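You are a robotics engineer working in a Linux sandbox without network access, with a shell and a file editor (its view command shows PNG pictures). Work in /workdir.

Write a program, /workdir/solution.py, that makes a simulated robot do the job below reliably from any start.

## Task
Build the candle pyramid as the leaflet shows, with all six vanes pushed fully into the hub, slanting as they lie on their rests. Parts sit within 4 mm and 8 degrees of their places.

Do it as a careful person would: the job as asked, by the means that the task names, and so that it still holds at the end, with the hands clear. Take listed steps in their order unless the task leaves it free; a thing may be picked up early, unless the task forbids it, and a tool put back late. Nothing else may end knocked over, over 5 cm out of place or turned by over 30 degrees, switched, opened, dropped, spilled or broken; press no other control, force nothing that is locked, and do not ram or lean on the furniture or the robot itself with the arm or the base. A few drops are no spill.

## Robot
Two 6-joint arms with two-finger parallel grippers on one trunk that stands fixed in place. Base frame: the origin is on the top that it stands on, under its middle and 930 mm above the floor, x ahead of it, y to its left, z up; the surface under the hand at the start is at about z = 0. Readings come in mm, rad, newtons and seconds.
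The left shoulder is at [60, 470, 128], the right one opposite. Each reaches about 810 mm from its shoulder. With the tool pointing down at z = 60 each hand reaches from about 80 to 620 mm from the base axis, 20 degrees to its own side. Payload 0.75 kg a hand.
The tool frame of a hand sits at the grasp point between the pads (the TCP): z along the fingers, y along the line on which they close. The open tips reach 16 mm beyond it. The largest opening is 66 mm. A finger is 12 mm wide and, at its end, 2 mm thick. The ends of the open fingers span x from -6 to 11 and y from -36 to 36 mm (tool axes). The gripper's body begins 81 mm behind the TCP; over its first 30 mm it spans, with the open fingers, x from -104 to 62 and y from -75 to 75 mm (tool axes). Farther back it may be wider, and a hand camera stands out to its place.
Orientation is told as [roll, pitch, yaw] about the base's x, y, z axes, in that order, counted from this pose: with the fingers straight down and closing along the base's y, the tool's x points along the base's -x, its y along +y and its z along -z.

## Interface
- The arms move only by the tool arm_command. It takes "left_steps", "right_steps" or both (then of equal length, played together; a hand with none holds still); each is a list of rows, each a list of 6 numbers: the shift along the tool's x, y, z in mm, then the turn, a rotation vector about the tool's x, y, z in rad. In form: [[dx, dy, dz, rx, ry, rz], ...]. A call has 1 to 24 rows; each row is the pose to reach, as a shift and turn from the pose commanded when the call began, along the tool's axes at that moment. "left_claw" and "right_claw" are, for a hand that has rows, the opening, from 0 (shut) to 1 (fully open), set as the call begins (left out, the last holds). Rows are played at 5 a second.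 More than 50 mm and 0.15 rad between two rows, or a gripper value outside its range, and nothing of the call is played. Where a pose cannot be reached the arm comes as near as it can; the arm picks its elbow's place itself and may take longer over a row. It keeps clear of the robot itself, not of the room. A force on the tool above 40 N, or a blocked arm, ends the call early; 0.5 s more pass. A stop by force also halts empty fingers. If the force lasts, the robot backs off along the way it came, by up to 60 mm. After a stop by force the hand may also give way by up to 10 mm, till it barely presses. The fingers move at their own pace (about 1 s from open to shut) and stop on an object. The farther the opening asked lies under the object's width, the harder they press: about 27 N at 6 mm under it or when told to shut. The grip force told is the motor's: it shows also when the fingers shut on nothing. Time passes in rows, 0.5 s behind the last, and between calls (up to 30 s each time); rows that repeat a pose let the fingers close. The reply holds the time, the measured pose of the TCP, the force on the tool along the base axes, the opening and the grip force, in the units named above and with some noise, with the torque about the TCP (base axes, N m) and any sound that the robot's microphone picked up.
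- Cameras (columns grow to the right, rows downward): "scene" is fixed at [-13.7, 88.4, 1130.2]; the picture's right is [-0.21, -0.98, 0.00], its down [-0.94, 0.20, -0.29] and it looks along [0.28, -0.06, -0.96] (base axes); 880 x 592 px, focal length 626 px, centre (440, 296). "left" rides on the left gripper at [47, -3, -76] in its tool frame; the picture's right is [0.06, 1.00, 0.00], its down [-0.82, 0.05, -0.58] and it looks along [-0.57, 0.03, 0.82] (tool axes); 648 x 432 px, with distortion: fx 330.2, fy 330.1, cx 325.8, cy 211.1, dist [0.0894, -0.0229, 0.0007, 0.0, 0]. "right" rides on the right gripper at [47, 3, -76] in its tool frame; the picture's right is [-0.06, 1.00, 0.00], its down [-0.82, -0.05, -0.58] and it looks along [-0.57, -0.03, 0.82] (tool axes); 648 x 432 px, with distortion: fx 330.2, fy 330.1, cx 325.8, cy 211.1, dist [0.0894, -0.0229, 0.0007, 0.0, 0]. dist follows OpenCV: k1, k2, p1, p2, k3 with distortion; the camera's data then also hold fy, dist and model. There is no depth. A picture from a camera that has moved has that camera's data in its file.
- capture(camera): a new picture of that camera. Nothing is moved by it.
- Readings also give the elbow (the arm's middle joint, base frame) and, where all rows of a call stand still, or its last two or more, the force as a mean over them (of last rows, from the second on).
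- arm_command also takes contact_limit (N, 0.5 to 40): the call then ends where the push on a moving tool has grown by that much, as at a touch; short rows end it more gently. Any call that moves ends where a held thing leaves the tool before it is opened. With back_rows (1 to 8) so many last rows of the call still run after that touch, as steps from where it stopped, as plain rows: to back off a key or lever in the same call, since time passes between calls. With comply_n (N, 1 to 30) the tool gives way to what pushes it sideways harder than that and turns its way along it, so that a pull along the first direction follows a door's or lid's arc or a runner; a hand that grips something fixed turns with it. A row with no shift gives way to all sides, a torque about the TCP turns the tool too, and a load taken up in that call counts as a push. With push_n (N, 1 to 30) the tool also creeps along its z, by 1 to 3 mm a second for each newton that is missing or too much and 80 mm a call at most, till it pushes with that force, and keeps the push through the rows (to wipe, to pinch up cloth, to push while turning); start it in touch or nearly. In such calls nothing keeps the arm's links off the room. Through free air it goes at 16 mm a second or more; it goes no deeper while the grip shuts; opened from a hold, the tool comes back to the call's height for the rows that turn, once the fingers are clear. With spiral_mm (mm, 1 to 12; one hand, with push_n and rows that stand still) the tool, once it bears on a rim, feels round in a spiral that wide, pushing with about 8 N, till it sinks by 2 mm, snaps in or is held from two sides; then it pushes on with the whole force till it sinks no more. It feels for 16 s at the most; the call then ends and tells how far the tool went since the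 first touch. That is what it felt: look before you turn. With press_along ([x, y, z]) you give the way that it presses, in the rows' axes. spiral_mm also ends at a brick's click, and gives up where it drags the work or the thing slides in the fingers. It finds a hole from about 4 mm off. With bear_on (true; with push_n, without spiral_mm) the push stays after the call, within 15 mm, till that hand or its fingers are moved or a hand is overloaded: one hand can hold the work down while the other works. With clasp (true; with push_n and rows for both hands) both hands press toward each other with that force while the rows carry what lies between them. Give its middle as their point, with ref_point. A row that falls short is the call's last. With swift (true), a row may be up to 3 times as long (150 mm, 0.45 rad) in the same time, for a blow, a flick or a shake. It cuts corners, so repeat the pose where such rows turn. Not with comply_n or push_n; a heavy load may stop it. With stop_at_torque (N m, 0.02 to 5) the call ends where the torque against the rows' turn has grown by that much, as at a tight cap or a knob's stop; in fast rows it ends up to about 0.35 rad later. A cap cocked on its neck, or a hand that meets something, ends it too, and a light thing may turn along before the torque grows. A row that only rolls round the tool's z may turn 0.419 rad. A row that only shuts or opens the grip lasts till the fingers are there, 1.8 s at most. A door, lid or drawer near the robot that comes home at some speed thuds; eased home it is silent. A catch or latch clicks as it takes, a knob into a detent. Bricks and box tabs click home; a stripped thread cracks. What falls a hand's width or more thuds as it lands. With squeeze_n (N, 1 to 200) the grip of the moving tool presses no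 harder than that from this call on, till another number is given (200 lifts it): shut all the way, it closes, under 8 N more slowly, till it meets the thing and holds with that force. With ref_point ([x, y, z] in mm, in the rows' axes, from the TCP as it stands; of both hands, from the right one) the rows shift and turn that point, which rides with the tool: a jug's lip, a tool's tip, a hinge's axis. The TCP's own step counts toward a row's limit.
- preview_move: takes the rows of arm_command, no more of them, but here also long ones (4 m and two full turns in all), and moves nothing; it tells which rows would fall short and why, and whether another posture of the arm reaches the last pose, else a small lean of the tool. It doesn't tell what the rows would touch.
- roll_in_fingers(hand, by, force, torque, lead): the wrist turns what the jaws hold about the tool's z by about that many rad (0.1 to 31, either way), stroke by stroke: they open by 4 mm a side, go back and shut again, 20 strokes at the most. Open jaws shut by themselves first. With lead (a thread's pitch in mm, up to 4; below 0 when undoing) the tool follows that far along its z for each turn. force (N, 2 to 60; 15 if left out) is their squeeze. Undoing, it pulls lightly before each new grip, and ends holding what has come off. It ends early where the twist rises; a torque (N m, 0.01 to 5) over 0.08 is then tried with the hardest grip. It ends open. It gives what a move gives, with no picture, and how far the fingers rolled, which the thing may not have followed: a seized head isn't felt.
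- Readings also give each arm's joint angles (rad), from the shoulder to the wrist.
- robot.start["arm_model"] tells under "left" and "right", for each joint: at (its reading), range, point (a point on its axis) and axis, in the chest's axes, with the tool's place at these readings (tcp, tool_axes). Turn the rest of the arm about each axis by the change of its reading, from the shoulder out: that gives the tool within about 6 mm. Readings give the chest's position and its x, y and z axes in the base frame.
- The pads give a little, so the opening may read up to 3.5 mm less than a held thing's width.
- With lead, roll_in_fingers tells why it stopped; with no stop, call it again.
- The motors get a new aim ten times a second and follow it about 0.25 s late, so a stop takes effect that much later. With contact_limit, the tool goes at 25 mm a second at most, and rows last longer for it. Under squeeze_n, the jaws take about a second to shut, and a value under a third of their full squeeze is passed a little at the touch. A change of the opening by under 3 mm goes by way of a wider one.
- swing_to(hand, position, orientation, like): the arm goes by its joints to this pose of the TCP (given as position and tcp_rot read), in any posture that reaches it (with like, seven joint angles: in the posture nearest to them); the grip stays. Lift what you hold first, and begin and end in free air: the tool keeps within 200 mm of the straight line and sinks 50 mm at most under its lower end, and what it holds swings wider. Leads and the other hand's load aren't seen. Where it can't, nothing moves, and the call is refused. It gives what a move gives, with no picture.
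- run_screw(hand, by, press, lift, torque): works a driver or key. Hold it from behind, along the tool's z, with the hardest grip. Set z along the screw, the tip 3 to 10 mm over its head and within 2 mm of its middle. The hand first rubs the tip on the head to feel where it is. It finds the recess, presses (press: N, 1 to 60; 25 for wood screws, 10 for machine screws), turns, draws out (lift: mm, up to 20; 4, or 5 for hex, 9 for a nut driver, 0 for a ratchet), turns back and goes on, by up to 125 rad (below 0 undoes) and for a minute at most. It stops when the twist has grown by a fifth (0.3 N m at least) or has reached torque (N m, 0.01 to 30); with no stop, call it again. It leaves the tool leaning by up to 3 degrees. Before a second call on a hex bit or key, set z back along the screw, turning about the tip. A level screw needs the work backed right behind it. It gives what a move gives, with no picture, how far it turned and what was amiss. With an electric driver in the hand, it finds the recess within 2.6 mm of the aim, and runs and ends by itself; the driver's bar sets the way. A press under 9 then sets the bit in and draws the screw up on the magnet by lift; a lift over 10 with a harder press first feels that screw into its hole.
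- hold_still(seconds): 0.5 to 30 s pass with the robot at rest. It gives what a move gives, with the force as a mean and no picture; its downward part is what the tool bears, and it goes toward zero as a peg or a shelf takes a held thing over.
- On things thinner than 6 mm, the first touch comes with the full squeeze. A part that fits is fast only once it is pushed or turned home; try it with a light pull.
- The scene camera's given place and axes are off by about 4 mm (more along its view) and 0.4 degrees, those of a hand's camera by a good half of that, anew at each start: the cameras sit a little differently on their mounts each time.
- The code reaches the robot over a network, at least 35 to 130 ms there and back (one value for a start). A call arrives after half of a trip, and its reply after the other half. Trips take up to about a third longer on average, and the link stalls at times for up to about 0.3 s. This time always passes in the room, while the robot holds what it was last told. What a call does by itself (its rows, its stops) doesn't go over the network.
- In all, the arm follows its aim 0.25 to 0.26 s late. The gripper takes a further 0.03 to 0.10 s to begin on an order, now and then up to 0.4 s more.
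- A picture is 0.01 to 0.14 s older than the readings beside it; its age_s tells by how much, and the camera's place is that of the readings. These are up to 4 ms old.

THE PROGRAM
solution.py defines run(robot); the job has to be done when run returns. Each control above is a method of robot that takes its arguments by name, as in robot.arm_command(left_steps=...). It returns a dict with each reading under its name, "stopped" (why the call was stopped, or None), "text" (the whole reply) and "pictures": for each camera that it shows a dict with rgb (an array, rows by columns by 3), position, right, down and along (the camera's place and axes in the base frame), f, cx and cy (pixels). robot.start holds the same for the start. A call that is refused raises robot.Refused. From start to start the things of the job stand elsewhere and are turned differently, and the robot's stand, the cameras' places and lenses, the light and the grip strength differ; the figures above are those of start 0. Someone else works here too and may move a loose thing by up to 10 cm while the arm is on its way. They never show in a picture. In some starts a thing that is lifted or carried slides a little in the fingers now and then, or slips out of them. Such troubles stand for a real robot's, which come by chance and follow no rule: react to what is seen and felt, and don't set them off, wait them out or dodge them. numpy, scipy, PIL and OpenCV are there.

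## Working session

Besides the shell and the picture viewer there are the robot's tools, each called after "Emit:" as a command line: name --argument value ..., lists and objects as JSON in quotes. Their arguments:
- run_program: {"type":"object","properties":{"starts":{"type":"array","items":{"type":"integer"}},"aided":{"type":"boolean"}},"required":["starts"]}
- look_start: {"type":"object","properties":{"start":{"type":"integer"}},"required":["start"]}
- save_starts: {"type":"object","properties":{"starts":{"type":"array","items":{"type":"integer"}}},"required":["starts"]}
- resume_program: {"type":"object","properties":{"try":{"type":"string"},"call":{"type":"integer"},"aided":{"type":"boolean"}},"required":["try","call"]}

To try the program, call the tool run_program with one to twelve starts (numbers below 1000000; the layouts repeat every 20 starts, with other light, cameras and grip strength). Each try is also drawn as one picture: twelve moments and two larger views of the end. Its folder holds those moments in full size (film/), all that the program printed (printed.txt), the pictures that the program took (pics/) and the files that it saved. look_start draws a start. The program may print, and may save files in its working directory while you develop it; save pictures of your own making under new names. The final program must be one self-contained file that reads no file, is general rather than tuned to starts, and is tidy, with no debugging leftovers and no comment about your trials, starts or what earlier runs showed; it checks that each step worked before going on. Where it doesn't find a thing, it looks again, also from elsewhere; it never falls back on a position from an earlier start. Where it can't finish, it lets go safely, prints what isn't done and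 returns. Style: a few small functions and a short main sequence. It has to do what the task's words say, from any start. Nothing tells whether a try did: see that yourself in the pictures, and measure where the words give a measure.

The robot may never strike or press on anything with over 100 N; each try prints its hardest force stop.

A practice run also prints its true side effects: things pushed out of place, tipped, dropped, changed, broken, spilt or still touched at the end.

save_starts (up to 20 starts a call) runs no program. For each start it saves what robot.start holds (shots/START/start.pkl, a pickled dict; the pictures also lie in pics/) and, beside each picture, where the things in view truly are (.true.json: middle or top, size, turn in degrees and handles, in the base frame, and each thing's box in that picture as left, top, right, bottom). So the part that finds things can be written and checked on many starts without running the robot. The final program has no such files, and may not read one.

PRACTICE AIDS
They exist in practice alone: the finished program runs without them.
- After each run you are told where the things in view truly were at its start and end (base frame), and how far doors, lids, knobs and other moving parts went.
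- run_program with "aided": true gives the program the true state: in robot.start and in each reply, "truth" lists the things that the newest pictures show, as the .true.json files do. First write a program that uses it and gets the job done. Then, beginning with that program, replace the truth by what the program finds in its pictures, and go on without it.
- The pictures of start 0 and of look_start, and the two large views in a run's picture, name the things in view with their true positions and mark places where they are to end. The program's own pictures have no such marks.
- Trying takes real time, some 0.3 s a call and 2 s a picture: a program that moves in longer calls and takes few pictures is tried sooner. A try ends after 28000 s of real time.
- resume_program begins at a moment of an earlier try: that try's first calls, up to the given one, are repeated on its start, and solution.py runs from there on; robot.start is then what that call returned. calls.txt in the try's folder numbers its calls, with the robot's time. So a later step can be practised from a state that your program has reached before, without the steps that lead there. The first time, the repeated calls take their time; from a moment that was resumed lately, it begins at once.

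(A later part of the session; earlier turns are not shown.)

```bash
cd /workdir; cat src/f_parts.py src/g_bench.py
```

```text
# ---------------------------------------------------------------- the parts: how they may lie and be gripped

PAD = np.array([2.7, 0, 9])       # the middle of the fingers' hold, in the tool's axes


class Kind:
    """A sort of part. `middle` and `radius` bound its colours; tilts and twists (degrees) are the ways it may lie."""

    def __init__(self, name, shape, colour, middle, radius, tilts, twists, width, grasps):
        self.name, self.shape, self.colour, self.width = name, shape, MATERIAL[colour], width
        self.middle, self.radius = np.array(middle, float), radius
        self.round, self.two_sided = name in ('singer', 'pillar'), name in ('pillar', 'vane')
        self.lies = [rot(rad(yaw) * Z) @ rot(rad(tilt) * Y) @ rot(rad(twist) * Z)
                     for tilt in tilts for twist in twists for yaw in (range(0, 360, 20) if tilt else [0])]
        self.grasps, self.grasp_costs = (np.array(column) for column in zip(*grasps))


def grasp(point, azimuth, lean, roll, depth):
    """The tool's pose on a part when `point` lies between the pads, `depth` behind the fingertips."""
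    return pose(point, tool_axes(azimuth, lean, roll)) @ pose([-PAD[0], 0, depth - 16])


def upright_grasps(heights, depth, leans=(15, 25, 35, 45, 50, 55, 60, 65, 75, 90)):
    return [(grasp([0, 0, height], azimuth, lean, roll, depth), cost + ((lean - 30) / 30) ** 2 + roll / 120)
            for height, cost in heights for lean in leans for roll in (0, 180) for azimuth in range(0, 360, 15)]


TURNTABLE = Kind('turntable', turntable_shape(), 'green', [0, 0, 20], 57, (0, 13, 26, 112), [0], 6,
                 upright_grasps([(115, 0), (140, 0.5)], 10))
SINGER = Kind('singer', singer_shape(), 'red', [0, 0, 24], 36, (0, 70, 90), [0], 20, upright_grasps([(25, 0)], 6))
PILLAR = Kind('pillar', pillar_shape(), 'pine', [0, 0, 66], 66, (0, 75, 90), [0], 20,
              upright_grasps([(78, 0), (116, 0.7)], 9))
CROSS = Kind('cross', cross_shape(), 'walnut', [0, 0, 6], 100, (0, 12), range(0, 90, 15), 26,
             [(grasp(-out * level(rad(azimuth)) + 8 * Z, azimuth, lean, 0, 4), ((lean - 35) / 30) ** 2 + out / 100)
              for azimuth in range(0, 360, 90) for lean in range(15, 60, 5) for out in (32, 45)])
HUB = Kind('hub', hub_shape(), 'red', [0, 0, 14], 29, (0, 24, 90, 140), (0, 20, 40), 15.4,
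           upright_grasps([(31, 0)], 4.5, (0, 15, 25, 35, 45, 60, 75)))
VANE = Kind('vane', vane_shape(), 'pine', [64, 0, 0], 64, (0, 30, 150), (90, -90), 8,
            [(grasp([25, 0, 0], 180, lean, roll, 5), ((lean - 25) / 15) ** 2 + roll / 45)
             for lean in range(10, 45, 5) for roll in (0, 180)])


class Part(Frame):
    def __init__(self, kind, T=None):
        super().__init__(pose() if T is None else T, kind.shape)
        self.kind, self.found, self.sure, self.fitted = kind, T is not None, T is not None, False
        self.setbacks, self.lying = 0, self.T[:3, :3]

    def middle(self):
        return apply(self.world(), self.kind.middle)

    def spread(self, shift, tilt, pivot=None):
        return spread(shift, np.multiply(tilt, [1, 1, not self.kind.round]),
                      self.kind.middle if pivot is None else pivot)

    def face_up(self):
        """Of the two poses that look alike, take the one with z upward."""
        if self.kind.two_sided and self.world()[2, 2] < 0:
            self.T = self.T @ pose(self.kind.middle, rot(np.pi * X)) @ pose(-self.kind.middle)

    def ride(self, parent):
        T = self.world()
        self.parent, self.T = parent, T if parent is None else inv(parent.world()) @ T

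    def lose(self):
        self.ride(None)
        self.found = self.sure = self.fitted = False


def patches(view, kind, others):
    """The middles of the patches of a kind's colour that the other bodies do not account for."""
    mask = cv2.morphologyEx((view.materials[::2, ::2] == kind.colour).astype('u1'), cv2.MORPH_OPEN, np.ones((2, 2)))
    cells = np.argwhere(mask)
    if not len(cells):
        return []
    depth, material = view.expect(cells[:, ::-1] * 2, others)[:2]
    mask[tuple(cells[np.isin(material, [kind.colour, MATERIAL['robot'], MATERIAL['unknown']])].T)] = 0
    area = np.zeros(mask.shape)
    area[tuple(cells.T)] = (2 * depth / view.f[0]) ** 2
    count, labels, _, middles = cv2.connectedComponentsWithStats(cv2.morphologyEx(mask, cv2.MORPH_OPEN, np.ones((2, 2))))
    areas = np.bincount(labels.ravel(), area.ravel(), count)
    return [2 * middles[k] for k in np.argsort(-areas) if k and areas[k] > 2.5 * kind.radius][:6]


def guesses(view, kind, pixel, others):
    """Ways in which a part may lie at this pixel, as (area explained, share of it borne out, pose)."""
    spot = view.on_level(pixel, 30)[0]
    ground = max(60 - cast(others, spot + 30 * Z, -Z[None])[0][0], 0)
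    depth = norm(spot - view.eye())
    cell = kind.radius / 16 * view.f[0] / depth
    grid = pixel + cell * np.moveaxis(np.mgrid[-26:27, -26:27], 0, -1)[..., ::-1]
    behind, expected = (a.reshape(53, 53) for a in view.expect(grid, others)[:2])
    spots = np.clip(np.rint(grid), 0, view.size - 1).astype(int)
    seen = view.materials[spots[..., 1], spots[..., 0]]
    open_ = view.inside(grid, 0) & (behind > depth - kind.radius)
    colours = [kind.colour] + ([MATERIAL['black'], MATERIAL['pine']] if kind is SINGER else [])
    evidence = np.dstack([open_ * np.where(seen == c, expected != c, -0.7 if c == kind.colour else -0.1)
                          for c in colours]).astype('f4')
    rays, trial, found = view.rays(grid[8:-8, 8:-8]), Frame(pose(), kind.shape), []
    for R in kind.lies:
        height = ground - ((kind.shape.skin - kind.middle) @ R[2]).min()
        trial.T = pose(view.on_level(pixel, height)[0] - R @ kind.middle, R)
        material = cast([trial], view.eye(), rays)[1].reshape(37, 37)
        template = np.dstack([material == c for c in colours]).astype('f4')
        score = cv2.matchTemplate(evidence, template, cv2.TM_CCORR)
        row, column = np.unravel_index(score.argmax(), score.shape)
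        middle = view.on_level(grid[18 + row, 18 + column], height)[0]
        share = min(score.max() / max(template[..., 0].sum(), 1), 1)
        found.append((score.max() * (1 + 0.03 * R[2, 2]), share, pose(middle - R @ kind.middle, R)))
    return found


def recognise(view, part):
    """Poses in which the view may show the part, the likeliest first."""
    others = [b for b in view.bodies if b is not part]
    found = [g for pixel in patches(view, part.kind, others) for g in guesses(view, part.kind, pixel, others)]
    return sorted((g for g in found if g[1] > 0.4), key=lambda g: -g[0])


# ---------------------------------------------------------------- the bench: what stands where, and looking at it

class Bench:
    def __init__(self, robot):
        self.robot = robot
        self.stand = Frame(pose([-330, 0, 0]), stand_shape())
        self.room, self.lamp, self.mat, self.racks, self.base = (
            Frame(pose(), shape()) for shape in (room_shape, lamp_shape, mat_shape, racks_shape, base_shape))
        self.turntable, self.hub, self.cross = Part(TURNTABLE), Part(HUB), Part(CROSS, CROSS_REST)
        self.singers = [Part(SINGER) for _ in SINGER_HOLES]
        self.pillars = [Part(PILLAR, T) for T in PILLAR_RACK]
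        self.vanes = [Part(VANE, T) for T in VANE_RESTS]
        self.parts = [self.turntable, self.hub, *self.singers, *self.pillars, self.cross, *self.vanes]
        self.left, self.right = self.arms = [Arm(robot, name, self.stand) for name in ('left', 'right')]
        self.scene_error = pose()

    def other(self, arm):
        return self.right if arm is self.left else self.left

    def things(self):
        return [self.lamp, self.room, self.stand, *self.landmarks()] + [p for p in self.parts if p.found]

    def bodies(self):
        """What hides things in a picture."""
        return self.things()[1:] + self.left.bodies + self.right.bodies

    def obstacles(self, arm):
        return [b for b in self.things() if arm.hand not in b.chain()] + self.other(arm).bodies

    def riders(self, part):
        """The part and all that is fitted to it."""
        return [p for p in [self.base, *self.parts] if part in p.chain()]

    def landmarks(self):
        return [self.mat, self.racks, self.base]


def scene_view(bench, picture=None):
    picture = picture or bench.robot.capture(camera='scene')['pictures']['scene']
    return View(picture, camera_pose(picture) @ bench.scene_error, bench.stand, bench.bodies())


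def hand_view(bench, arm):
    picture = bench.robot.capture(camera=arm.name)['pictures'][arm.name]
    arm.take_reading(camera_pose(picture) @ inv(arm.nominal_camera))
    return View(picture, arm.camera.T, arm.hand, bench.bodies())


def find_mat(bench):
    """Find where the robot stands to the mat, from the scene camera."""
    view = scene_view(bench)
    marks = bench.landmarks() + [p for p in bench.parts if p.found]
    view.bodies = [bench.room, *marks]
    rough = Fit([view], marks, {bench.stand: spread([60, 60, 0], [0, 0, 1.5])})
    rough.sweep()
    rough.sweep(0.25)
    for arm in bench.arms:
        arm.show()
    view.bodies = bench.bodies()
    fit = Fit([view], marks, {bench.stand: spread([10, 10, 0], [0, 0, 0.7]), view: spread([3, 3, 6], 0.4)}).refine()
    bench.scene_error = bench.scene_error @ inv(fit.prior[1]) @ view.T
    for arm in bench.arms:
        arm.show()
    if fit.support(*marks)[0] < 0.5:
        raise Failed('the mat was not found')


def calibrate_camera(robot, arm):
    """Find how the hand's camera sits on its mount from the open fingers in its pictures."""
    arm.grip(FULL_OPENING)
    reading = arm.tool_reading(robot.hold_still(seconds=2))
    pictures = [robot.capture(camera=arm.name)['pictures'][arm.name], robot.start['pictures'][arm.name]]
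    arm.nominal_camera = inv(reading) @ camera_pose(pictures[0])
    fingers = [Frame(f.T, f.shape) for f in arm.fingers]
    arm.camera.T = arm.nominal_camera
    fit = Fit([View(p, pose(), arm.camera, fingers) for p in pictures], fingers,
              {arm.camera: spread([1.5, 1.5, 2.5], 0.2)})
    fit.sweep()
    fit.refine()


def fit_roughly(views, subjects, frame, root):
    fit = Fit(views, subjects, {frame: root})
    if fit.sweep() > 3:
        fit.sweep(0.5)
    fit.refine((6, 3))


def look(bench, arms, doubts=None, earlier=()):
    """Take a picture with each of these hands, and fit the hands, the base and the doubted parts to them."""
    views, doubts = [hand_view(bench, arm) for arm in arms], doubts or {}
    roots = {arm.hand: np.linalg.cholesky(arm.doubt()[1]) for arm in arms}
    fit = Fit(views + list(earlier), bench.landmarks() + list(doubts),
              {**roots, bench.base: spread([0.4, 0.4, 0], [0, 0, 0.2]), **doubts})
    marks = bench.landmarks() + [p for p in bench.parts if p.sure and p not in doubts and p.parent is None]
    for arm, view in zip(arms, views):
        fit_roughly([view], marks, arm.hand, 1.5 * roots[arm.hand])
    for part, root in doubts.items():
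        fit_roughly(fit.views, bench.riders(part), part, root)
    fit.refine((3, 2))
    seen = [(arm, arm.hand.T, fit.doubt(arm.hand)) for arm in arms]
    for view in views:
        view.freeze([b for arm in bench.arms for b in arm.bodies])
    for arm, T, covariance in seen:
        arm.learn(T, covariance)
    return fit


def peek(bench, doubts):
    """Fit the doubted parts alone to a picture from each hand, for when the whole pyramid may be leaning."""
    views = [hand_view(bench, arm) for arm in bench.arms]
    fit = Fit(views, list(doubts), doubts)
    for part, root in doubts.items():
        fit_roughly(views, bench.riders(part), part, root)
    return fit.refine((3, 2))


def borne_out(fit, part):
    share, count = fit.support(part)
    return share > 0.45 and count > 12


def find_holes(bench, views):
    """Turn the turntable about its shaft till its free holes lie on the dark spots of its disc."""
    turntable, angles = bench.turntable, rad(np.arange(-180, 180, 2))
    ring = np.array([0 * X] + [6.8 * level(k * np.pi / 3) for k in range(6)])
    points = apply(turntable.world(), np.array([rot(a * Z) @ SINGER_HOLES[0] + ring for a in angles]))
    darkness = np.zeros(len(angles))
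    for view in views:
        pixels, away = view.project(points), points[:, 0] - view.eye()
        light = np.log(lookup(view.rgb, pixels)[..., 1] + 5)
        fixed = [b for b in view.bodies if b not in bench.singers or not b.fitted]
        clear = cast(fixed, view.eye(), unit(away))[0] > np.linalg.norm(away, axis=1) - 5
        darkness += np.clip(light[:, 1:].min(1) - light[:, 0], 0, 0.6) * (clear & view.inside(pixels).all(1))
    holes = free_seats(turntable, [pose(hole) for hole in SINGER_HOLES], bench.singers)
    scores = sum(np.roll(darkness, -round(deg(heading(T[:3, 3])) / 2)) for T in holes) - 0.05 * abs(angles)
    turntable.T = turntable.T @ turn(angles[np.argmax(scores)] * Z)
    Fit(views, [turntable], {turntable: turntable.spread(0.3, [0.3, 0.3, 3])}).refine((5, 3, 2))
    return scores.max() > 0.2


def free_seats(holder, seats, parts):
    """The seats on a holder that none of the fitted parts has taken."""
    return [T for T in seats
            if all(norm(apply(holder.world() @ T, p.kind.middle) - p.middle()) > 35 for p in parts if p.fitted)]


def identify(bench, views, part):
    """Fit the part to the patch of its colour in the last view; True if the pictures bear that out."""
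    part.ride(None)
    for view in views:
        view.bodies = [b for b in view.bodies if b is not part] + [part]
    tried, results = [], []
    for score, _, T in recognise(views[-1], part):
        if len(tried) < 5 and all(differ(part.kind, T, other) for other in tried):
            tried.append(T)
            part.T = T
            fit = Fit(views, [part], {part: part.spread(4, 9)})
            fit.sweep(budget=3000)
            fit.sweep(0.5, 1000)
            share, count = fit.refine((6, 3, 2)).support(part)
            results.append((share * share * count * score * borne_out(fit, part), part.T))
    best, part.T = max(results + [(0, part.T)], key=lambda r: r[0])
    part.found = part.sure = best > 0
    part.face_up()
    return part.sure


def differ(kind, A, B):
    turned = angle_between(A[:3, 2], B[:3, 2]) if kind.round else deg(norm(offset(A, B)[3:]))
    return turned > 15 or norm(apply(A, kind.middle) - apply(B, kind.middle)) > kind.radius / 2


def spot_lost(bench, view):
    """Give a rough place to each lost part that shows in the view."""
    for part in bench.parts:
        found = [] if part.found else recognise(view, part)
        if found:
            part.T, part.found, part.sure = found[0][2], True, False
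            view.bodies.append(part)
```

```bash
cd /workdir; cat src/h_plan.py
```

```text
# ---------------------------------------------------------------- planning moves

AWKWARD = 5.0       # a grasp that costs more than this is worth a change of grip


def strain(q):
    """A cost for joints near their limits, a stretched elbow or a straight wrist; infinite out of reach."""
    near = np.clip(1 - np.minimum(q - LOWEST, HIGHEST - q) / [0.3, 0.3, 0.8, 0.3, 0.5, 0.3], 0, 1)
    return np.where(within_limits(q), np.sum(near ** 2 * [2, 2, 3, 2, 2, 2], -1) + 0.1 * q[..., 3] ** 2, np.inf)


def travel(a, b):
    return np.max(abs(a - b) * [2, 2, 2, 1, 1, 1], -1)


def cheapest(costs, extra, tries=400):
    """The index with the least cost plus extra(index), and that sum; `extra` is slow and never negative."""
    best, least = None, np.inf
    for k in np.argsort(costs)[:tries]:
        if not costs[k] < least - 0.05:
            break
        total = costs[k] + extra(k)
        if total < least:
            best, least = k, total
    return best, least


def gap_at(bench, arm, q, limit=25.0):
    """How near the arm and its load come to anything at these joints."""
    arm.show(q)
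    obstacles = bench.obstacles(arm)
    gap = clearance(arm.bodies[:4] + [b for b in [arm.held] if b], obstacles, limit)
    arm.show()
    return gap


def crowding(bench, arm, poses, width):
    """A cost for how near the hand comes to things at these tool poses; infinite if it cannot be there."""
    fingers, body = 6.0, 25.0
    obstacles = [b for b in bench.things() if b not in (bench.mat, bench.room, arm.held)]
    for q in arm.joints_for(np.array(poses)):
        if not within_limits(q):
            body = 0
            break
        arm.show(q, width)
        fingers = clearance(arm.fingers, obstacles, fingers)
        body = clearance(arm.bodies[2:4], obstacles + [bench.mat, bench.room], body)
        if fingers < 1 or body < 6 or clearance(arm.fingers, [bench.mat, bench.room], 1) < 0.7:
            body = 0
            break
    arm.show()
    return np.inf if body < 6 else 3 * (1 - fingers / 6) ** 2 + 2 * (1 - body / 25) ** 2


def backed(T, distance):
    return T @ pose(-distance * Z)


def exits(arm, q):
    """Joint positions above and behind the tool's pose at q, and with the arm drawn in."""
    T = arm.tool(q)
    poses = [shifted(backed(T, back), up * Z) for back in (0, 50, 110) for up in (0, 45, 100, 170, 250)]
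    found = arm.joints_for(np.array(poses[1:]))
    drawn = [[q[0], *rad(pair), *wrist] for pair in ((-35, 118), (-10, 103), (12, 78))
             for wrist in (q[3:], [0, rad(180 - sum(pair) - 10), q[5]])]
    return [*found[within_limits(found)], *drawn]


def route(bench, arm, goal):
    """Joint positions that lead to the goal joints high and clear of everything, or None."""
    nodes = np.array([arm.q, goal, *exits(arm, arm.q), *exits(arm, goal)])
    ends = np.array([arm.tool(q)[:3, 3] for q in nodes[:2]])
    gaps = np.array([gap_at(bench, arm, q) * 0.6 - 0.5 for q in nodes[:2]])

    def free(q):
        away = arm.tool(q)[:3, 3] - ends
        aside = np.linalg.norm(away[:, :2], axis=1)
        need = min(15, *(gaps + 0.08 * np.linalg.norm(away, axis=1)))
        high = ends[0, 2] + away[0, 2] > min(130, *(ends[:, 2] - 25 + 0.5 * aside))
        return high and gap_at(bench, arm, q, need + 1) > need

    @functools.cache
    def passable(i, j):
        path = subdivide(nodes[i], nodes[j], 22.0)[::-1]
        return all(free(path[k]) for k in np.argsort(np.arange(len(path)) * 0.618034 % 1))

    costs = np.linalg.norm((nodes[:, None] - nodes) * [2, 2, 2, 1, 1, 0.5], axis=2) + 0.1
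    while True:
        before = dijkstra(costs, indices=1, return_predecessors=True)[1]
        legs, i = [], 0
        while before[i] >= 0:
            legs.append((i, before[i]))
            i = before[i]
        blocked = next((leg for leg in legs if not passable(*leg)), None)
        if blocked is None:
            return [q for i, j in legs for q in subdivide(nodes[i], nodes[j], 42.0)] or None
        costs[blocked] = costs[blocked[::-1]] = np.inf


def go(bench, arm, T, make_way=True):
    """Take the tool to a pose by a clear way."""
    goal, other = arm.reach(T), bench.other(arm)
    path = route(bench, arm, goal) if clearance(ghost(arm, T), other.bodies, 30) > 20 or not make_way else None
    if path is None and make_way and not other.held:
        park(bench, other)
        path = route(bench, arm, goal)
    if path is None:
        raise Failed(f'no clear way for the {arm.name} arm')
    arm.follow(path, 48.0)


def park(bench, arm):
    go(bench, arm, arm.tool(PARKED), False)


def viewpoint(bench, arm, points, distance, dip, azimuth=None, across=None, avoid=(), shun=()):
    """A tool pose from which the hand's camera sees the points past `avoid`, and that keeps out of `shun`."""
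    target = np.mean(points, 0)
    options = np.array(list(itertools.product(range(-180, 180, 15), range(10, 90, 10), (1, 1.25, 1.55, 1.9))), float)
    options[:, 2] *= distance
    poses = []
    for turned, down, far in options:
        R = tool_axes(turned, 55 - down)
        poses.append(pose(target - R @ apply(arm.camera.T, far * Z), R))
    q = arm.joints_for(np.array(poses))
    costs = strain(q) + ((options[:, 1] - dip) / 25) ** 2 + 2.5 * (options[:, 2] / distance - 1) + 0.2 * travel(q, arm.q)
    if azimuth is not None:
        costs += 2 - 2 * np.cos(rad(options[:, 0]) - azimuth)
    if across is not None:
        costs += 1.5 * np.cos(rad(options[:, 0]) - across) ** 2

    def hindrance(k):
        arm.show(q[k])
        obstacles = [b for b in bench.things() if b is not bench.other(arm).held] + list(avoid)
        eye, gap = apply(arm.hand.T, arm.camera.T[:3, 3]), clearance(arm.bodies[:4], obstacles + list(shun), 45)
        arm.show()
        hidden = cast(obstacles, eye, unit(points - eye))[0] < np.linalg.norm(points - eye, axis=1) - 12
        return np.inf if gap < 22 else (1 - gap / 45) + 6 * hidden.mean()

    best, _ = cheapest(costs, hindrance)
    if best is None:
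        raise Failed(f'no place from which the {arm.name} hand can look')
    return poses[best]


def ghost(arm, T, width=None):
    """Copies of the arm's bodies as they would stand at a tool pose."""
    arm.show(arm.joints_for(T), width)
    bodies = [Frame(b.world(), b.shape) for b in arm.bodies]
    arm.show()
    return bodies


class Place:
    """Where a part is to go: its seats on a holder (any will do) and the way in, in the part's axes.

    A tight fit is entered at a slant, sliding across the hole along the seat's `slides` (in the holder's axes).
    """

    def __init__(self, holder, seats, depth, way=-Z, costs=0.0, slides=0.0):
        self.holder, self.seats, self.depth, self.way, self.known = holder, np.array(seats), depth, way, {}
        self.costs, self.slides = np.broadcast_to(costs, len(seats)), np.broadcast_to(slides, (len(seats), 3))

    def only(self, k):
        return Place(self.holder, self.seats[k:k + 1], self.depth, self.way, 0.0, self.slides[k])

    @property
    def poses(self):
        return self.holder.world() @ self.seats

    def shortfall(self, k, part):
        """How far the part is short of a seat, how far off the seat's axis, and by how many degrees it is turned."""
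        off = offset(self.poses[k], part.world())
        short = -off[:3] @ self.way
        return short, norm(off[:3] + short * self.way), deg(norm(off[3:]))

    def entered(self, part):
        """The seat in whose hole the part sits, or None."""
        short, aside, turned = np.array([self.shortfall(k, part) for k in range(len(self.seats))]).T
        k = np.argmin(aside + 0.2 * turned)
        return k if -4 < short[k] < self.depth - 1 and aside[k] < 3.5 and turned[k] < 20 else None

    def short_of(self, k, distance):
        """The part's pose this far short of a seat."""
        return self.holder.world() @ self.seats[k] @ pose(-self.way * distance)

    def lead(self, k, distance):
        """The part's pose on its way in, with its tip this far in front of the hole."""
        T, slide = self.short_of(k, self.depth + distance), self.holder.world()[:3, :3] @ self.slides[k]
        slant = rot(rad(5) * np.cross(slide, T[:3, :3] @ self.way))
        return pose(T[:3, 3] - slide * (1.3 * distance + 3), slant @ T[:3, :3])


def turned_about(T, count):
    return [T @ turn(2 * np.pi * k / count * Z) for k in range(count)]


def choose_place(bench, arm, part, grip, place, start, known):
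    """The cheapest of a place's poses for a part held with this grip (the tool's pose on the part)."""
    def crowded(k):
        T = place.poses[k] @ grip
        key = (T.round(1) + 0.0).tobytes()
        if key not in known:
            high = place.lead(k, 32) @ grip
            known[key] = crowding(bench, arm, [T, high, backed(T, 45)], part.kind.width + 12)
        return known[key]

    q = arm.joints_for(place.poses @ grip)
    return cheapest(strain(q) + place.costs + 0.4 * travel(q, start), crowded, 40)


def reach_for(bench, arm, part, T):
    """The cost of gripping a part with the tool at T, and the best opening for that."""
    poses = [T, backed(T, 25), backed(T, 55), shifted(T, 35 * Z)]
    choices = [(crowding(bench, arm, poses, part.kind.width + spare), part.kind.width + spare) for spare in (14, 8)]
    return min(choices, key=lambda choice: choice[0])


def choose_grasp(bench, arm, part, place):
    """The cheapest grasp with which the arm can both take the part and put it in its place."""
    grasps, known = part.kind.grasps, place.known.setdefault(arm, {})
    q = arm.joints_for(part.world() @ grasps)
    costs = strain(q) + part.kind.grasp_costs + np.where((part.world() @ grasps)[:, 2, 2] > -0.35, np.inf, 0)
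    at_place, can = np.zeros(len(grasps)), costs < np.inf
    at_place[can] = (strain(arm.joints_for(place.poses @ grasps[can, None])) + place.costs).min(1)

    def rest(k):
        part.found = False
        cost = choose_place(bench, arm, part, grasps[k], place, q[k], known)[1] - at_place[k]
        part.found = True
        return cost if cost == np.inf else cost + reach_for(bench, arm, part, part.world() @ grasps[k])[0]

    best, cost = cheapest(costs + at_place, rest, 900)
    return cost, arm, None if best is None else grasps[best]


def best_grasp(bench, part, place, arms):
    return min((choose_grasp(bench, arm, part, place) for arm in arms), key=lambda choice: choice[0])


def free_spots(bench, part):
    """Points on the mat or the table with room for the part, the nearest first."""
    room = Frame(pose(), Shape().lathe('unknown', [(part.kind.radius + 5, 3), (part.kind.radius + 5, 60)]))
    others = [b for b in bench.things() if b is not part] + [Frame(pose(), rotor_shape(), bench.base)]
    spots = []
    for x, y in itertools.product(range(-230, 200, 20), range(-440, 360, 20)):
        room.T = pose([x, y, MAT_TOP * (MAT_X[0] < x < MAT_X[1] and MAT_Y[0] < y < MAT_Y[1])])
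        on_one_level = room.T[2, 3] == 0 or min(x - MAT_X[0], MAT_X[1] - x, y - MAT_Y[0], MAT_Y[1] - y) > 35
        if on_one_level and clearance([room], others, 1) > 0:
            spots.append(room.T[:3, 3])
    chosen = []
    for spot in sorted(spots, key=lambda p: norm(p - part.middle())):
        if all(norm(spot - other) > 130 for other in chosen):
            chosen.append(spot)
    return chosen


def resting_poses(bench, part):
    """Poses in which the part can be laid down, the way up that it lay before."""
    height = -((part.shape.skin - part.kind.middle) @ part.lying[2]).min()
    return [T @ pose(R=part.lying) @ pose(-part.kind.middle)
            for spot in free_spots(bench, part) for T in turned_about(pose(spot + height * Z), 12)]


def staging(bench, part, place, arms):
    """Where the part may be laid down, turned so that it can then be taken to its place."""
    here, seats, costs = part.T, [], []
    for part.T in resting_poses(bench, part):
        cost = best_grasp(bench, part, place, arms)[0] if len(seats) < 16 else np.inf
        if cost < AWKWARD:
            seats.append(part.T)
            costs.append(2 * cost)
    part.T = here
    return Place(bench.mat, seats, 0, -part.lying[2], costs) if seats else None
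```

```bash
cd /workdir; cat src/i_hands.py src/j_job.py
```

```text
# ---------------------------------------------------------------- finding a part and taking it

SURVEY = ((0, 150, 350, 60, 60), (60, 200, 300, 55, 0), (0, 80, 280, 40, 80), (-60, 220, 300, 60, 130),
          (30, 260, 300, 75, 50))           # x, y, distance, dip and azimuth of views of the left half


def look_around(bench, arm, views, done=lambda: False):
    """Look over the arm's half of the table and note the lost parts that show."""
    for x, y, distance, dip, azimuth in views:
        if not done():
            points = np.array([[x, y * arm.side, 30.0]])
            go(bench, arm, viewpoint(bench, arm, points, distance, dip, rad(-arm.side * azimuth)))
            spot_lost(bench, look(bench, [arm]).views[0])
    park(bench, arm)


def search(bench, part):
    """Look for a lost part with the scene camera, then with each hand."""
    for arm in bench.arms:
        park(bench, arm)
    spot_lost(bench, scene_view(bench))
    for arm in bench.arms:
        if not part.found:
            look_around(bench, arm, SURVEY, lambda: part.found)
    if not part.found:
        raise Failed(f'the {part.kind.name} was not found')


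def examine(bench, part):
    """Look at a roughly known part from close by, and from a second side if need be; returns the views."""
    arm, views, azimuth = bench.left if part.middle()[1] > 60 else bench.right, [], None
    for dip in (60, 50):
        points = part.middle() + np.array([0 * Z, 12 * X, -12 * X, 12 * Y, -12 * Y])
        go(bench, arm, viewpoint(bench, arm, points, 140 + 1.6 * part.kind.radius, dip, across=azimuth))
        views += look(bench, [arm]).views
        azimuth = heading(views[-1].world()[:3, 2])
        if identify(bench, views, part):
            if part is bench.turntable:
                find_holes(bench, views)
            return views
        part.found = True
    part.lose()
    raise Failed(f'the {part.kind.name} is not where it was seen')


def close_in(arm, T):
    """Take the open fingers to a grasp, making up for what the arm falls short by."""
    nudge = np.zeros(3)
    for back, tolerance in ((14, 0), (0, 1.8), (0, 2.2), (0, 0)):
        arm.move(shifted(backed(T, back), nudge), 8.0)
        miss = apply(arm.tool(), PAD) - apply(backed(T, back), PAD)
        if norm(miss) < tolerance:
            break
        nudge -= 0.7 * miss


def take_hold(bench, arm, part, grip, views=()):
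    """Shut the fingers on a part, after a last look that it is still there."""
    go(bench, arm, backed(part.world() @ grip, 55))
    part.sure = False
    if not borne_out(look(bench, [arm], {part: part.spread(2.5, 4)}, views), part):
        raise Failed(f'the {part.kind.name} is not as it was seen')
    arm.grip(reach_for(bench, arm, part, part.world() @ grip)[1])
    close_in(arm, part.world() @ grip)
    arm.grip(0)
    width = arm.width
    if abs(width + 1.3 - part.kind.width) > 3.5:
        let_go(arm, part)
        raise Failed(f'the fingers shut to {width:.1f} mm on the {part.kind.name}')
    part.ride(arm.hand)
    part.T[1, 3] -= apply(part.T, apply(grip, PAD))[1]
    arm.held, part.fitted = part, False


def lift(arm):
    axis = arm.held.world()[:3, 2]
    arm.move(shifted(arm.tool(), 18 * (axis if axis[2] > 0.85 else Z) + 17 * Z), 12.0)


def let_go(arm, part):
    """Ease the arm, open the fingers and draw them back."""
    arm.ease()
    if arm.held:
        part.ride(None)
    arm.held = None
    arm.grip(part.kind.width + 12)
    arm.move(backed(arm.tool(), 45), 20.0)
    arm.grip(FULL_OPENING)


def lay_down(bench, arm, place):
    part = arm.held
    seat, _ = choose_place(bench, arm, part, inv(part.T), place, arm.q, {})
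    if seat is None:
        raise Failed(f'no place to lay the {part.kind.name} down')
    go(bench, arm, place.short_of(seat, 32) @ inv(part.T))
    look(bench, [arm], {part: part.spread(2, 4)})
    close_in(arm, place.short_of(seat, 0.5) @ inv(part.T))
    let_go(arm, part)


def pick(bench, part, place, arms, views):
    """Grip the part with the hand that can best put it in its place, laying it down once if it lies awkwardly."""
    part.lying = part.world()[:3, :3]
    cost, arm, grip = best_grasp(bench, part, place, arms)
    stage = staging(bench, part, place, arms) if cost > AWKWARD and part.parent is None else None
    _, helper, first_grip = best_grasp(bench, part, stage, bench.arms) if stage else (None, None, None)
    if first_grip is not None:
        take_hold(bench, helper, part, first_grip, views)
        lift(helper)
        lay_down(bench, helper, stage)
        views = examine(bench, part)
        cost, arm, grip = best_grasp(bench, part, place, arms)
    if grip is None:
        raise Failed(f'no grasp for the {part.kind.name}')
    take_hold(bench, arm, part, grip, views)
    return arm


# ---------------------------------------------------------------- putting a part in

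HOME = 1.0          # a part counts as home when it is seen to be no more than this short of its seat


class Insertion:
    """One hand puts its part in a place while the other hand's camera watches from the side."""

    def __init__(self, bench, arm, place):
        self.bench, self.arm, self.watcher, self.part, self.place = bench, arm, bench.other(arm), arm.held, place
        self.seat, _ = choose_place(bench, arm, self.part, inv(self.part.T), place, arm.q, {})
        if self.seat is None:
            raise Failed(f'no way to put the {self.part.kind.name} in')
        self.nudge = np.zeros(3)

    def tool_for(self, T):
        return shifted(T, self.nudge) @ inv(self.part.T)

    def watch(self, later=()):
        """Bring the other hand to where it sees the hole and is in nobody's way."""
        arm, place = self.arm, self.place
        home = self.tool_for(place.poses[self.seat])
        poses = (home, backed(home, 45), self.tool_for(place.lead(self.seat, 35)))
        ghosts = [[b for T in group for b in ghost(arm, T, self.part.kind.width + 12)] for group in (poses, later)]
        points = np.array([place.short_of(self.seat, place.depth + distance)[:3, 3] for distance in (1, 10, 25, 40)])
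        rotor = [Frame(pose(), rotor_shape(), self.bench.base)] if self.part.kind is VANE else []
        go(self.bench, self.watcher, viewpoint(self.bench, self.watcher, points, 190, 35, across=heading(home[:3, 2]),
                                               avoid=arm.bodies + ghosts[0], shun=ghosts[1] + rotor))

    def doubts(self, shift, tilt, sway):
        part, holder = self.part, self.place.holder
        doubts = {part: part.spread(shift, tilt, apply(inv(part.T), PAD) if self.arm.held else None)}
        if isinstance(holder, Part):
            doubts[holder] = holder.spread(sway, [1.5, 1.5, 5])
        return doubts

    def measure(self, shift, tilt):
        """See how the part sits in the fingers, and how its holder stands."""
        for widen in (1, 3):
            before = self.part.T
            fit = look(self.bench, [self.arm, self.watcher], self.doubts(shift * widen, tilt * widen, 0.8))
            if self.place.holder is self.bench.turntable:
                find_holes(self.bench, fit.views)
            if borne_out(fit, self.part):
                return
            self.part.T = before
        raise Failed(f'the {self.part.kind.name} was not seen in the fingers')

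    def depth_check(self):
        """See how far the part is short of its seat while it presses on its holder, which may give way."""
        holder, rest = self.place.holder, self.place.holder.T
        doubts = self.doubts(0.8, 1.5, 3.0)
        fit = peek(self.bench, doubts)
        short, aside, _ = self.place.shortfall(self.seat, self.part)
        holder.T = rest @ turn(offset(rest, holder.T)[5] * Z)
        return short if aside < 3.5 and all(borne_out(fit, b) for b in doubts) else np.inf

    def run_in(self, distance):
        """Run up to this distance from the hole; in free air, learn from the miss."""
        goal = self.place.lead(self.seat, distance)
        self.arm.run_up(self.tool_for(goal), unit(goal[:3, 3] - self.place.lead(self.seat, distance + 1)[:3, 3]))
        if distance > 0:
            self.nudge -= 0.7 * (self.part.world()[:3, 3] - goal[:3, 3])

    def line_up(self):
        go(self.bench, self.arm, self.tool_for(self.place.lead(self.seat, 32)))
        self.run_in(12)
        self.measure(2, 4)

    def enter(self):
        """Stroke the tip into the hole; returns how far the part is then short of its seat, or infinity."""
        self.run_in(4)
        self.measure(0.7, 1.5)
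        self.run_in(-3.5)
        short = self.depth_check()
        return short if short < self.place.depth - 1.4 else np.inf

    def push_home(self, short):
        """Push on in steps, easing off where the part sticks; True once it is seen to be home, else back out."""
        stalls = 0
        while short < self.place.depth and stalls < 4:
            self.arm.move(self.tool_for(self.place.short_of(self.seat, max(short - 8, -2))), 3.0)
            before, short = short, self.depth_check()
            if short < HOME:
                return True
            if before - 1 < short < self.place.depth:
                stalls += 1
                self.arm.move(self.tool_for(self.place.short_of(self.seat, short + 1.5)), 3.0)
        self.arm.move(self.tool_for(self.place.short_of(self.seat, self.place.depth + 6)), 8.0)
        self.measure(1.5, 3)
        return False

    def insert(self):
        if self.place.entered(self.part) is None:
            self.line_up()
        elif self.push_home(self.place.shortfall(self.seat, self.part)[0]):
            return
        if not any(self.push_home(self.enter()) for _ in range(5)):
            raise Failed(f'the {self.part.kind.name} does not go into its hole')

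    def release(self):
        """Let go, and see that the part stays in its seat."""
        part = self.part
        let_go(self.arm, part)
        part.sure = borne_out(look(self.bench, [self.arm, self.watcher], self.doubts(1.5, 3, 1.0)), part)
        if not judge(part, self.place):
            raise Failed(f'the {part.kind.name} did not stay in its seat')


def judge(part, place):
    """Note whether a part that has been let go sits in its hole, and whether it is home."""
    seat = place.entered(part) if part.sure else None
    part.ride(None if seat is None else place.holder)
    part.fitted = seat is not None and place.shortfall(seat, part)[0] < 2 * HOME
    return part.fitted


class VaneInsertion(Insertion):
    """Also turns the hub by the vane, so that the next socket faces the arm."""

    def swing_poses(self, angle):
        axis, start = self.bench.base.world(), self.tool_for(self.place.short_of(self.seat, 2))
        return [axis @ turn(a * Z) @ inv(axis) @ start for a in np.linspace(0, angle, 2 + int(abs(angle) / 0.06))]

    def swing(self, angle):
        self.arm.follow(self.arm.reach(self.swing_poses(angle)))
        self.place.holder.T = turn(angle * Z) @ self.place.holder.T
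        self.nudge = np.zeros(3)


# ---------------------------------------------------------------- the job

SOCKETS = [T @ pose([HUB_FLAT - SOCKET_DEPTH, 0, SOCKET_HEIGHT]) for T in turned_about(pose(), 6)]


def survey(bench):
    """Find the mat and the loose parts, and learn where the hands truly are."""
    find_mat(bench)
    for arm in bench.arms:
        park(bench, arm)
    find_mat(bench)
    spot_lost(bench, scene_view(bench))
    for arm in bench.arms:
        calibrate_camera(bench.robot, arm)
        look_around(bench, arm, SURVEY)


def turn_to_face(bench, direction):
    """The turn of the hub that brings a direction round to where the right arm puts vanes in best."""
    shoulder = (bench.stand.T @ bench.right.shoulder)[:3, 3] - bench.base.T[:3, 3]
    return wrap(heading(shoulder) - rad(8) - heading(direction))


def facing_costs(bench, poses, holes):
    """A cost for how far from the right arm the nearest of so many holes round each pose faces."""
    return np.array([(wrap(turn_to_face(bench, T[:3, 0]), 2 * np.pi / holes) / 0.35) ** 2 for T in poses])


def place_for(bench, part):
    base, turntable, hub = bench.base, bench.turntable, bench.hub
    if part.kind is TURNTABLE:
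        seats = turned_about(pose(SHAFT_FOOT * Z), 24)
        return Place(base, seats, BEARING_TOP - SHAFT_FOOT, costs=facing_costs(bench, seats, 3))
    if part.kind is SINGER:
        holes = free_seats(turntable, [pose(hole - SINGER_PEG * Z) for hole in SINGER_HOLES], bench.singers)
        seats = [T for hole in holes for T in turned_about(hole, 24)]
        return Place(turntable, seats, SINGER_PEG, slides=[-level(heading(T[:3, 3])) for T in seats])
    if part.kind is PILLAR:
        holes = free_seats(base, [pose(hole + PILLAR_FOOT * Z) for hole in PILLAR_HOLES], bench.pillars)
        seats = [T for hole in holes for T in turned_about(hole, 24)]
        return Place(base, seats, PILLAR_PEG, costs=np.repeat(np.arange(len(holes)) * 3.0, 24))
    if part.kind is CROSS:
        seats = turned_about(pose(CROSS_FOOT * Z, rot(np.pi / 4 * Z)), 4)
        return Place(base, seats, SHAFT_FOOT + SHAFT_LENGTH - CROSS_FOOT)
    if part.kind is HUB:
        seats = turned_about(pose(HUB_FOOT * Z), 24)
        return Place(base, seats, SHAFT_FOOT + SHAFT_LENGTH - HUB_FOOT, costs=facing_costs(bench, seats, 6))
    seats = free_seats(hub, SOCKETS, bench.vanes)
    return Place(hub, seats, SOCKET_DEPTH, -X, facing_costs(bench, hub.world() @ seats, 1), -Z)


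def put_in(bench, arm, place):
    job = Insertion(bench, arm, place)
    job.watch()
    job.insert()
    job.release()


def put_vane_in(bench, arm, place):
    job = VaneInsertion(bench, arm, place)
    others = [T for T in free_seats(bench.hub, SOCKETS, bench.vanes) if T[:3, 0] @ place.seats[job.seat][:3, 0] < 0.9]
    turns = [turn_to_face(bench, (bench.hub.world() @ T)[:3, 0]) for T in others]
    now = -turn_to_face(bench, place.poses[job.seat][:3, 0])
    angle = np.clip(min(turns, key=lambda a: abs(a - 0.2), default=0), rad(-50) - now, rad(68) - now)
    end = job.swing_poses(angle)[-1]
    job.watch([end, backed(end, 45)])
    job.insert()
    if abs(angle) > 0.2:
        job.swing(angle)
        job.insert()
    job.release()


def fit_part(bench, part):
    """Find a part, grip it and put it in; one that sits in its hole already is pushed home."""
    arm, views = next((arm for arm in bench.arms if arm.held is part), None), []
    if not arm and part.kind is SINGER:
        find_holes(bench, [scene_view(bench)] + look(bench, bench.arms).views)
    if not part.found:
        search(bench, part)
    if not arm and not part.sure:
        views = examine(bench, part)
    place = place_for(bench, part)
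    seat = place.entered(part)
    if seat is not None:
        place = place.only(seat)
    if not arm:
        arm = pick(bench, part, place, [bench.right] if part.kind is VANE else bench.arms, views)
        if seat is None:
            lift(arm)
    (put_vane_in if part.kind is VANE else put_in)(bench, arm, place)


def next_vane(bench):
    """The vane that sticks in the nearest open socket; with none in reach, a fitted one to turn the hub by."""
    def bearing(T):
        return abs(turn_to_face(bench, T[:3, 0]))

    socket = min(bench.hub.world() @ free_seats(bench.hub, SOCKETS, bench.vanes), key=bearing)
    sitting = [p for p in bench.vanes if p.parent is bench.hub]
    if bearing(socket) > rad(42):
        return min(sitting, key=lambda p: bearing(p.world()))
    return next((p for p in sitting if p.world()[:3, 0] @ socket[:3, 0] > 0.9), None)


def next_part(bench, group):
    """The part in hand or in its hole, else the one that has given least trouble; lying ones first."""
    held = [arm.held for arm in bench.arms if arm.held]
    part = held[0] if held else next_vane(bench) if group is bench.vanes else None
    part = part or min((p for p in group if not p.fitted), key=lambda p: (
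        bool(p.parent) == (p.kind is VANE), p.setbacks, not p.found, p.world()[2, 2] > 0.5))
    part.fitted = False
    return part


def inspect(bench, group):
    """See that none of a group's parts has been shifted while the others went in."""
    points = np.array([p.middle() for p in group])
    for arm in bench.arms:
        others = ghost(bench.other(arm), bench.other(arm).tool())
        go(bench, arm, viewpoint(bench, arm, points, 260, 55, avoid=others))
    holder = group[0].parent
    doubts = {holder: holder.spread(1, [2, 2, 6])} if isinstance(holder, Part) else {}
    doubts.update({p: p.spread([2, 0.4, 0.4] if p.kind is VANE else [0.4, 0.4, 2], 1.5, 0 * Z) for p in group})
    fit = look(bench, bench.arms, doubts)
    for part in group:
        share, count = fit.support(part)
        part.sure, part.fitted = share > 0.4 or count < 15 * share, False
        judge(part, place_for(bench, part))


def build(bench):
    for group in ([bench.turntable], bench.singers, bench.pillars, [bench.cross], [bench.hub], bench.vanes):
        for _ in range(2 * len(group) + 6):
            if all(p.fitted for p in group):
                break
            part = next_part(bench, group)
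            try:
                fit_part(bench, part)
                if len(group) > 1 and all(p.fitted for p in group):
                    inspect(bench, group)
            except Failed as problem:
                print('Setback:', problem)
                part.setbacks += 1
        if not all(p.fitted for p in group):
            raise Failed(f'the {group[0].kind.name} step could not be finished')


def finish(bench):
    """Lay down what is still held, take the hands clear and say what is not done."""
    for arm in bench.arms:
        try:
            if arm.held:
                lay_down(bench, arm, Place(bench.mat, resting_poses(bench, arm.held), 0, -arm.held.lying[2]))
            park(bench, arm)
        except Failed as problem:
            print('While clearing the hands:', problem)
    missing = collections.Counter(p.kind.name for p in bench.parts if not p.fitted)
    print('Not in place: ' + ', '.join(f'{n} x {name}' for name, n in missing.items()) if missing else 'The pyramid is built.')


def run(robot):
    bench = Bench(robot)
    try:
        survey(bench)
        build(bench)
    except Failed as problem:
        print('Stopped:', problem)
    finish(bench)
```

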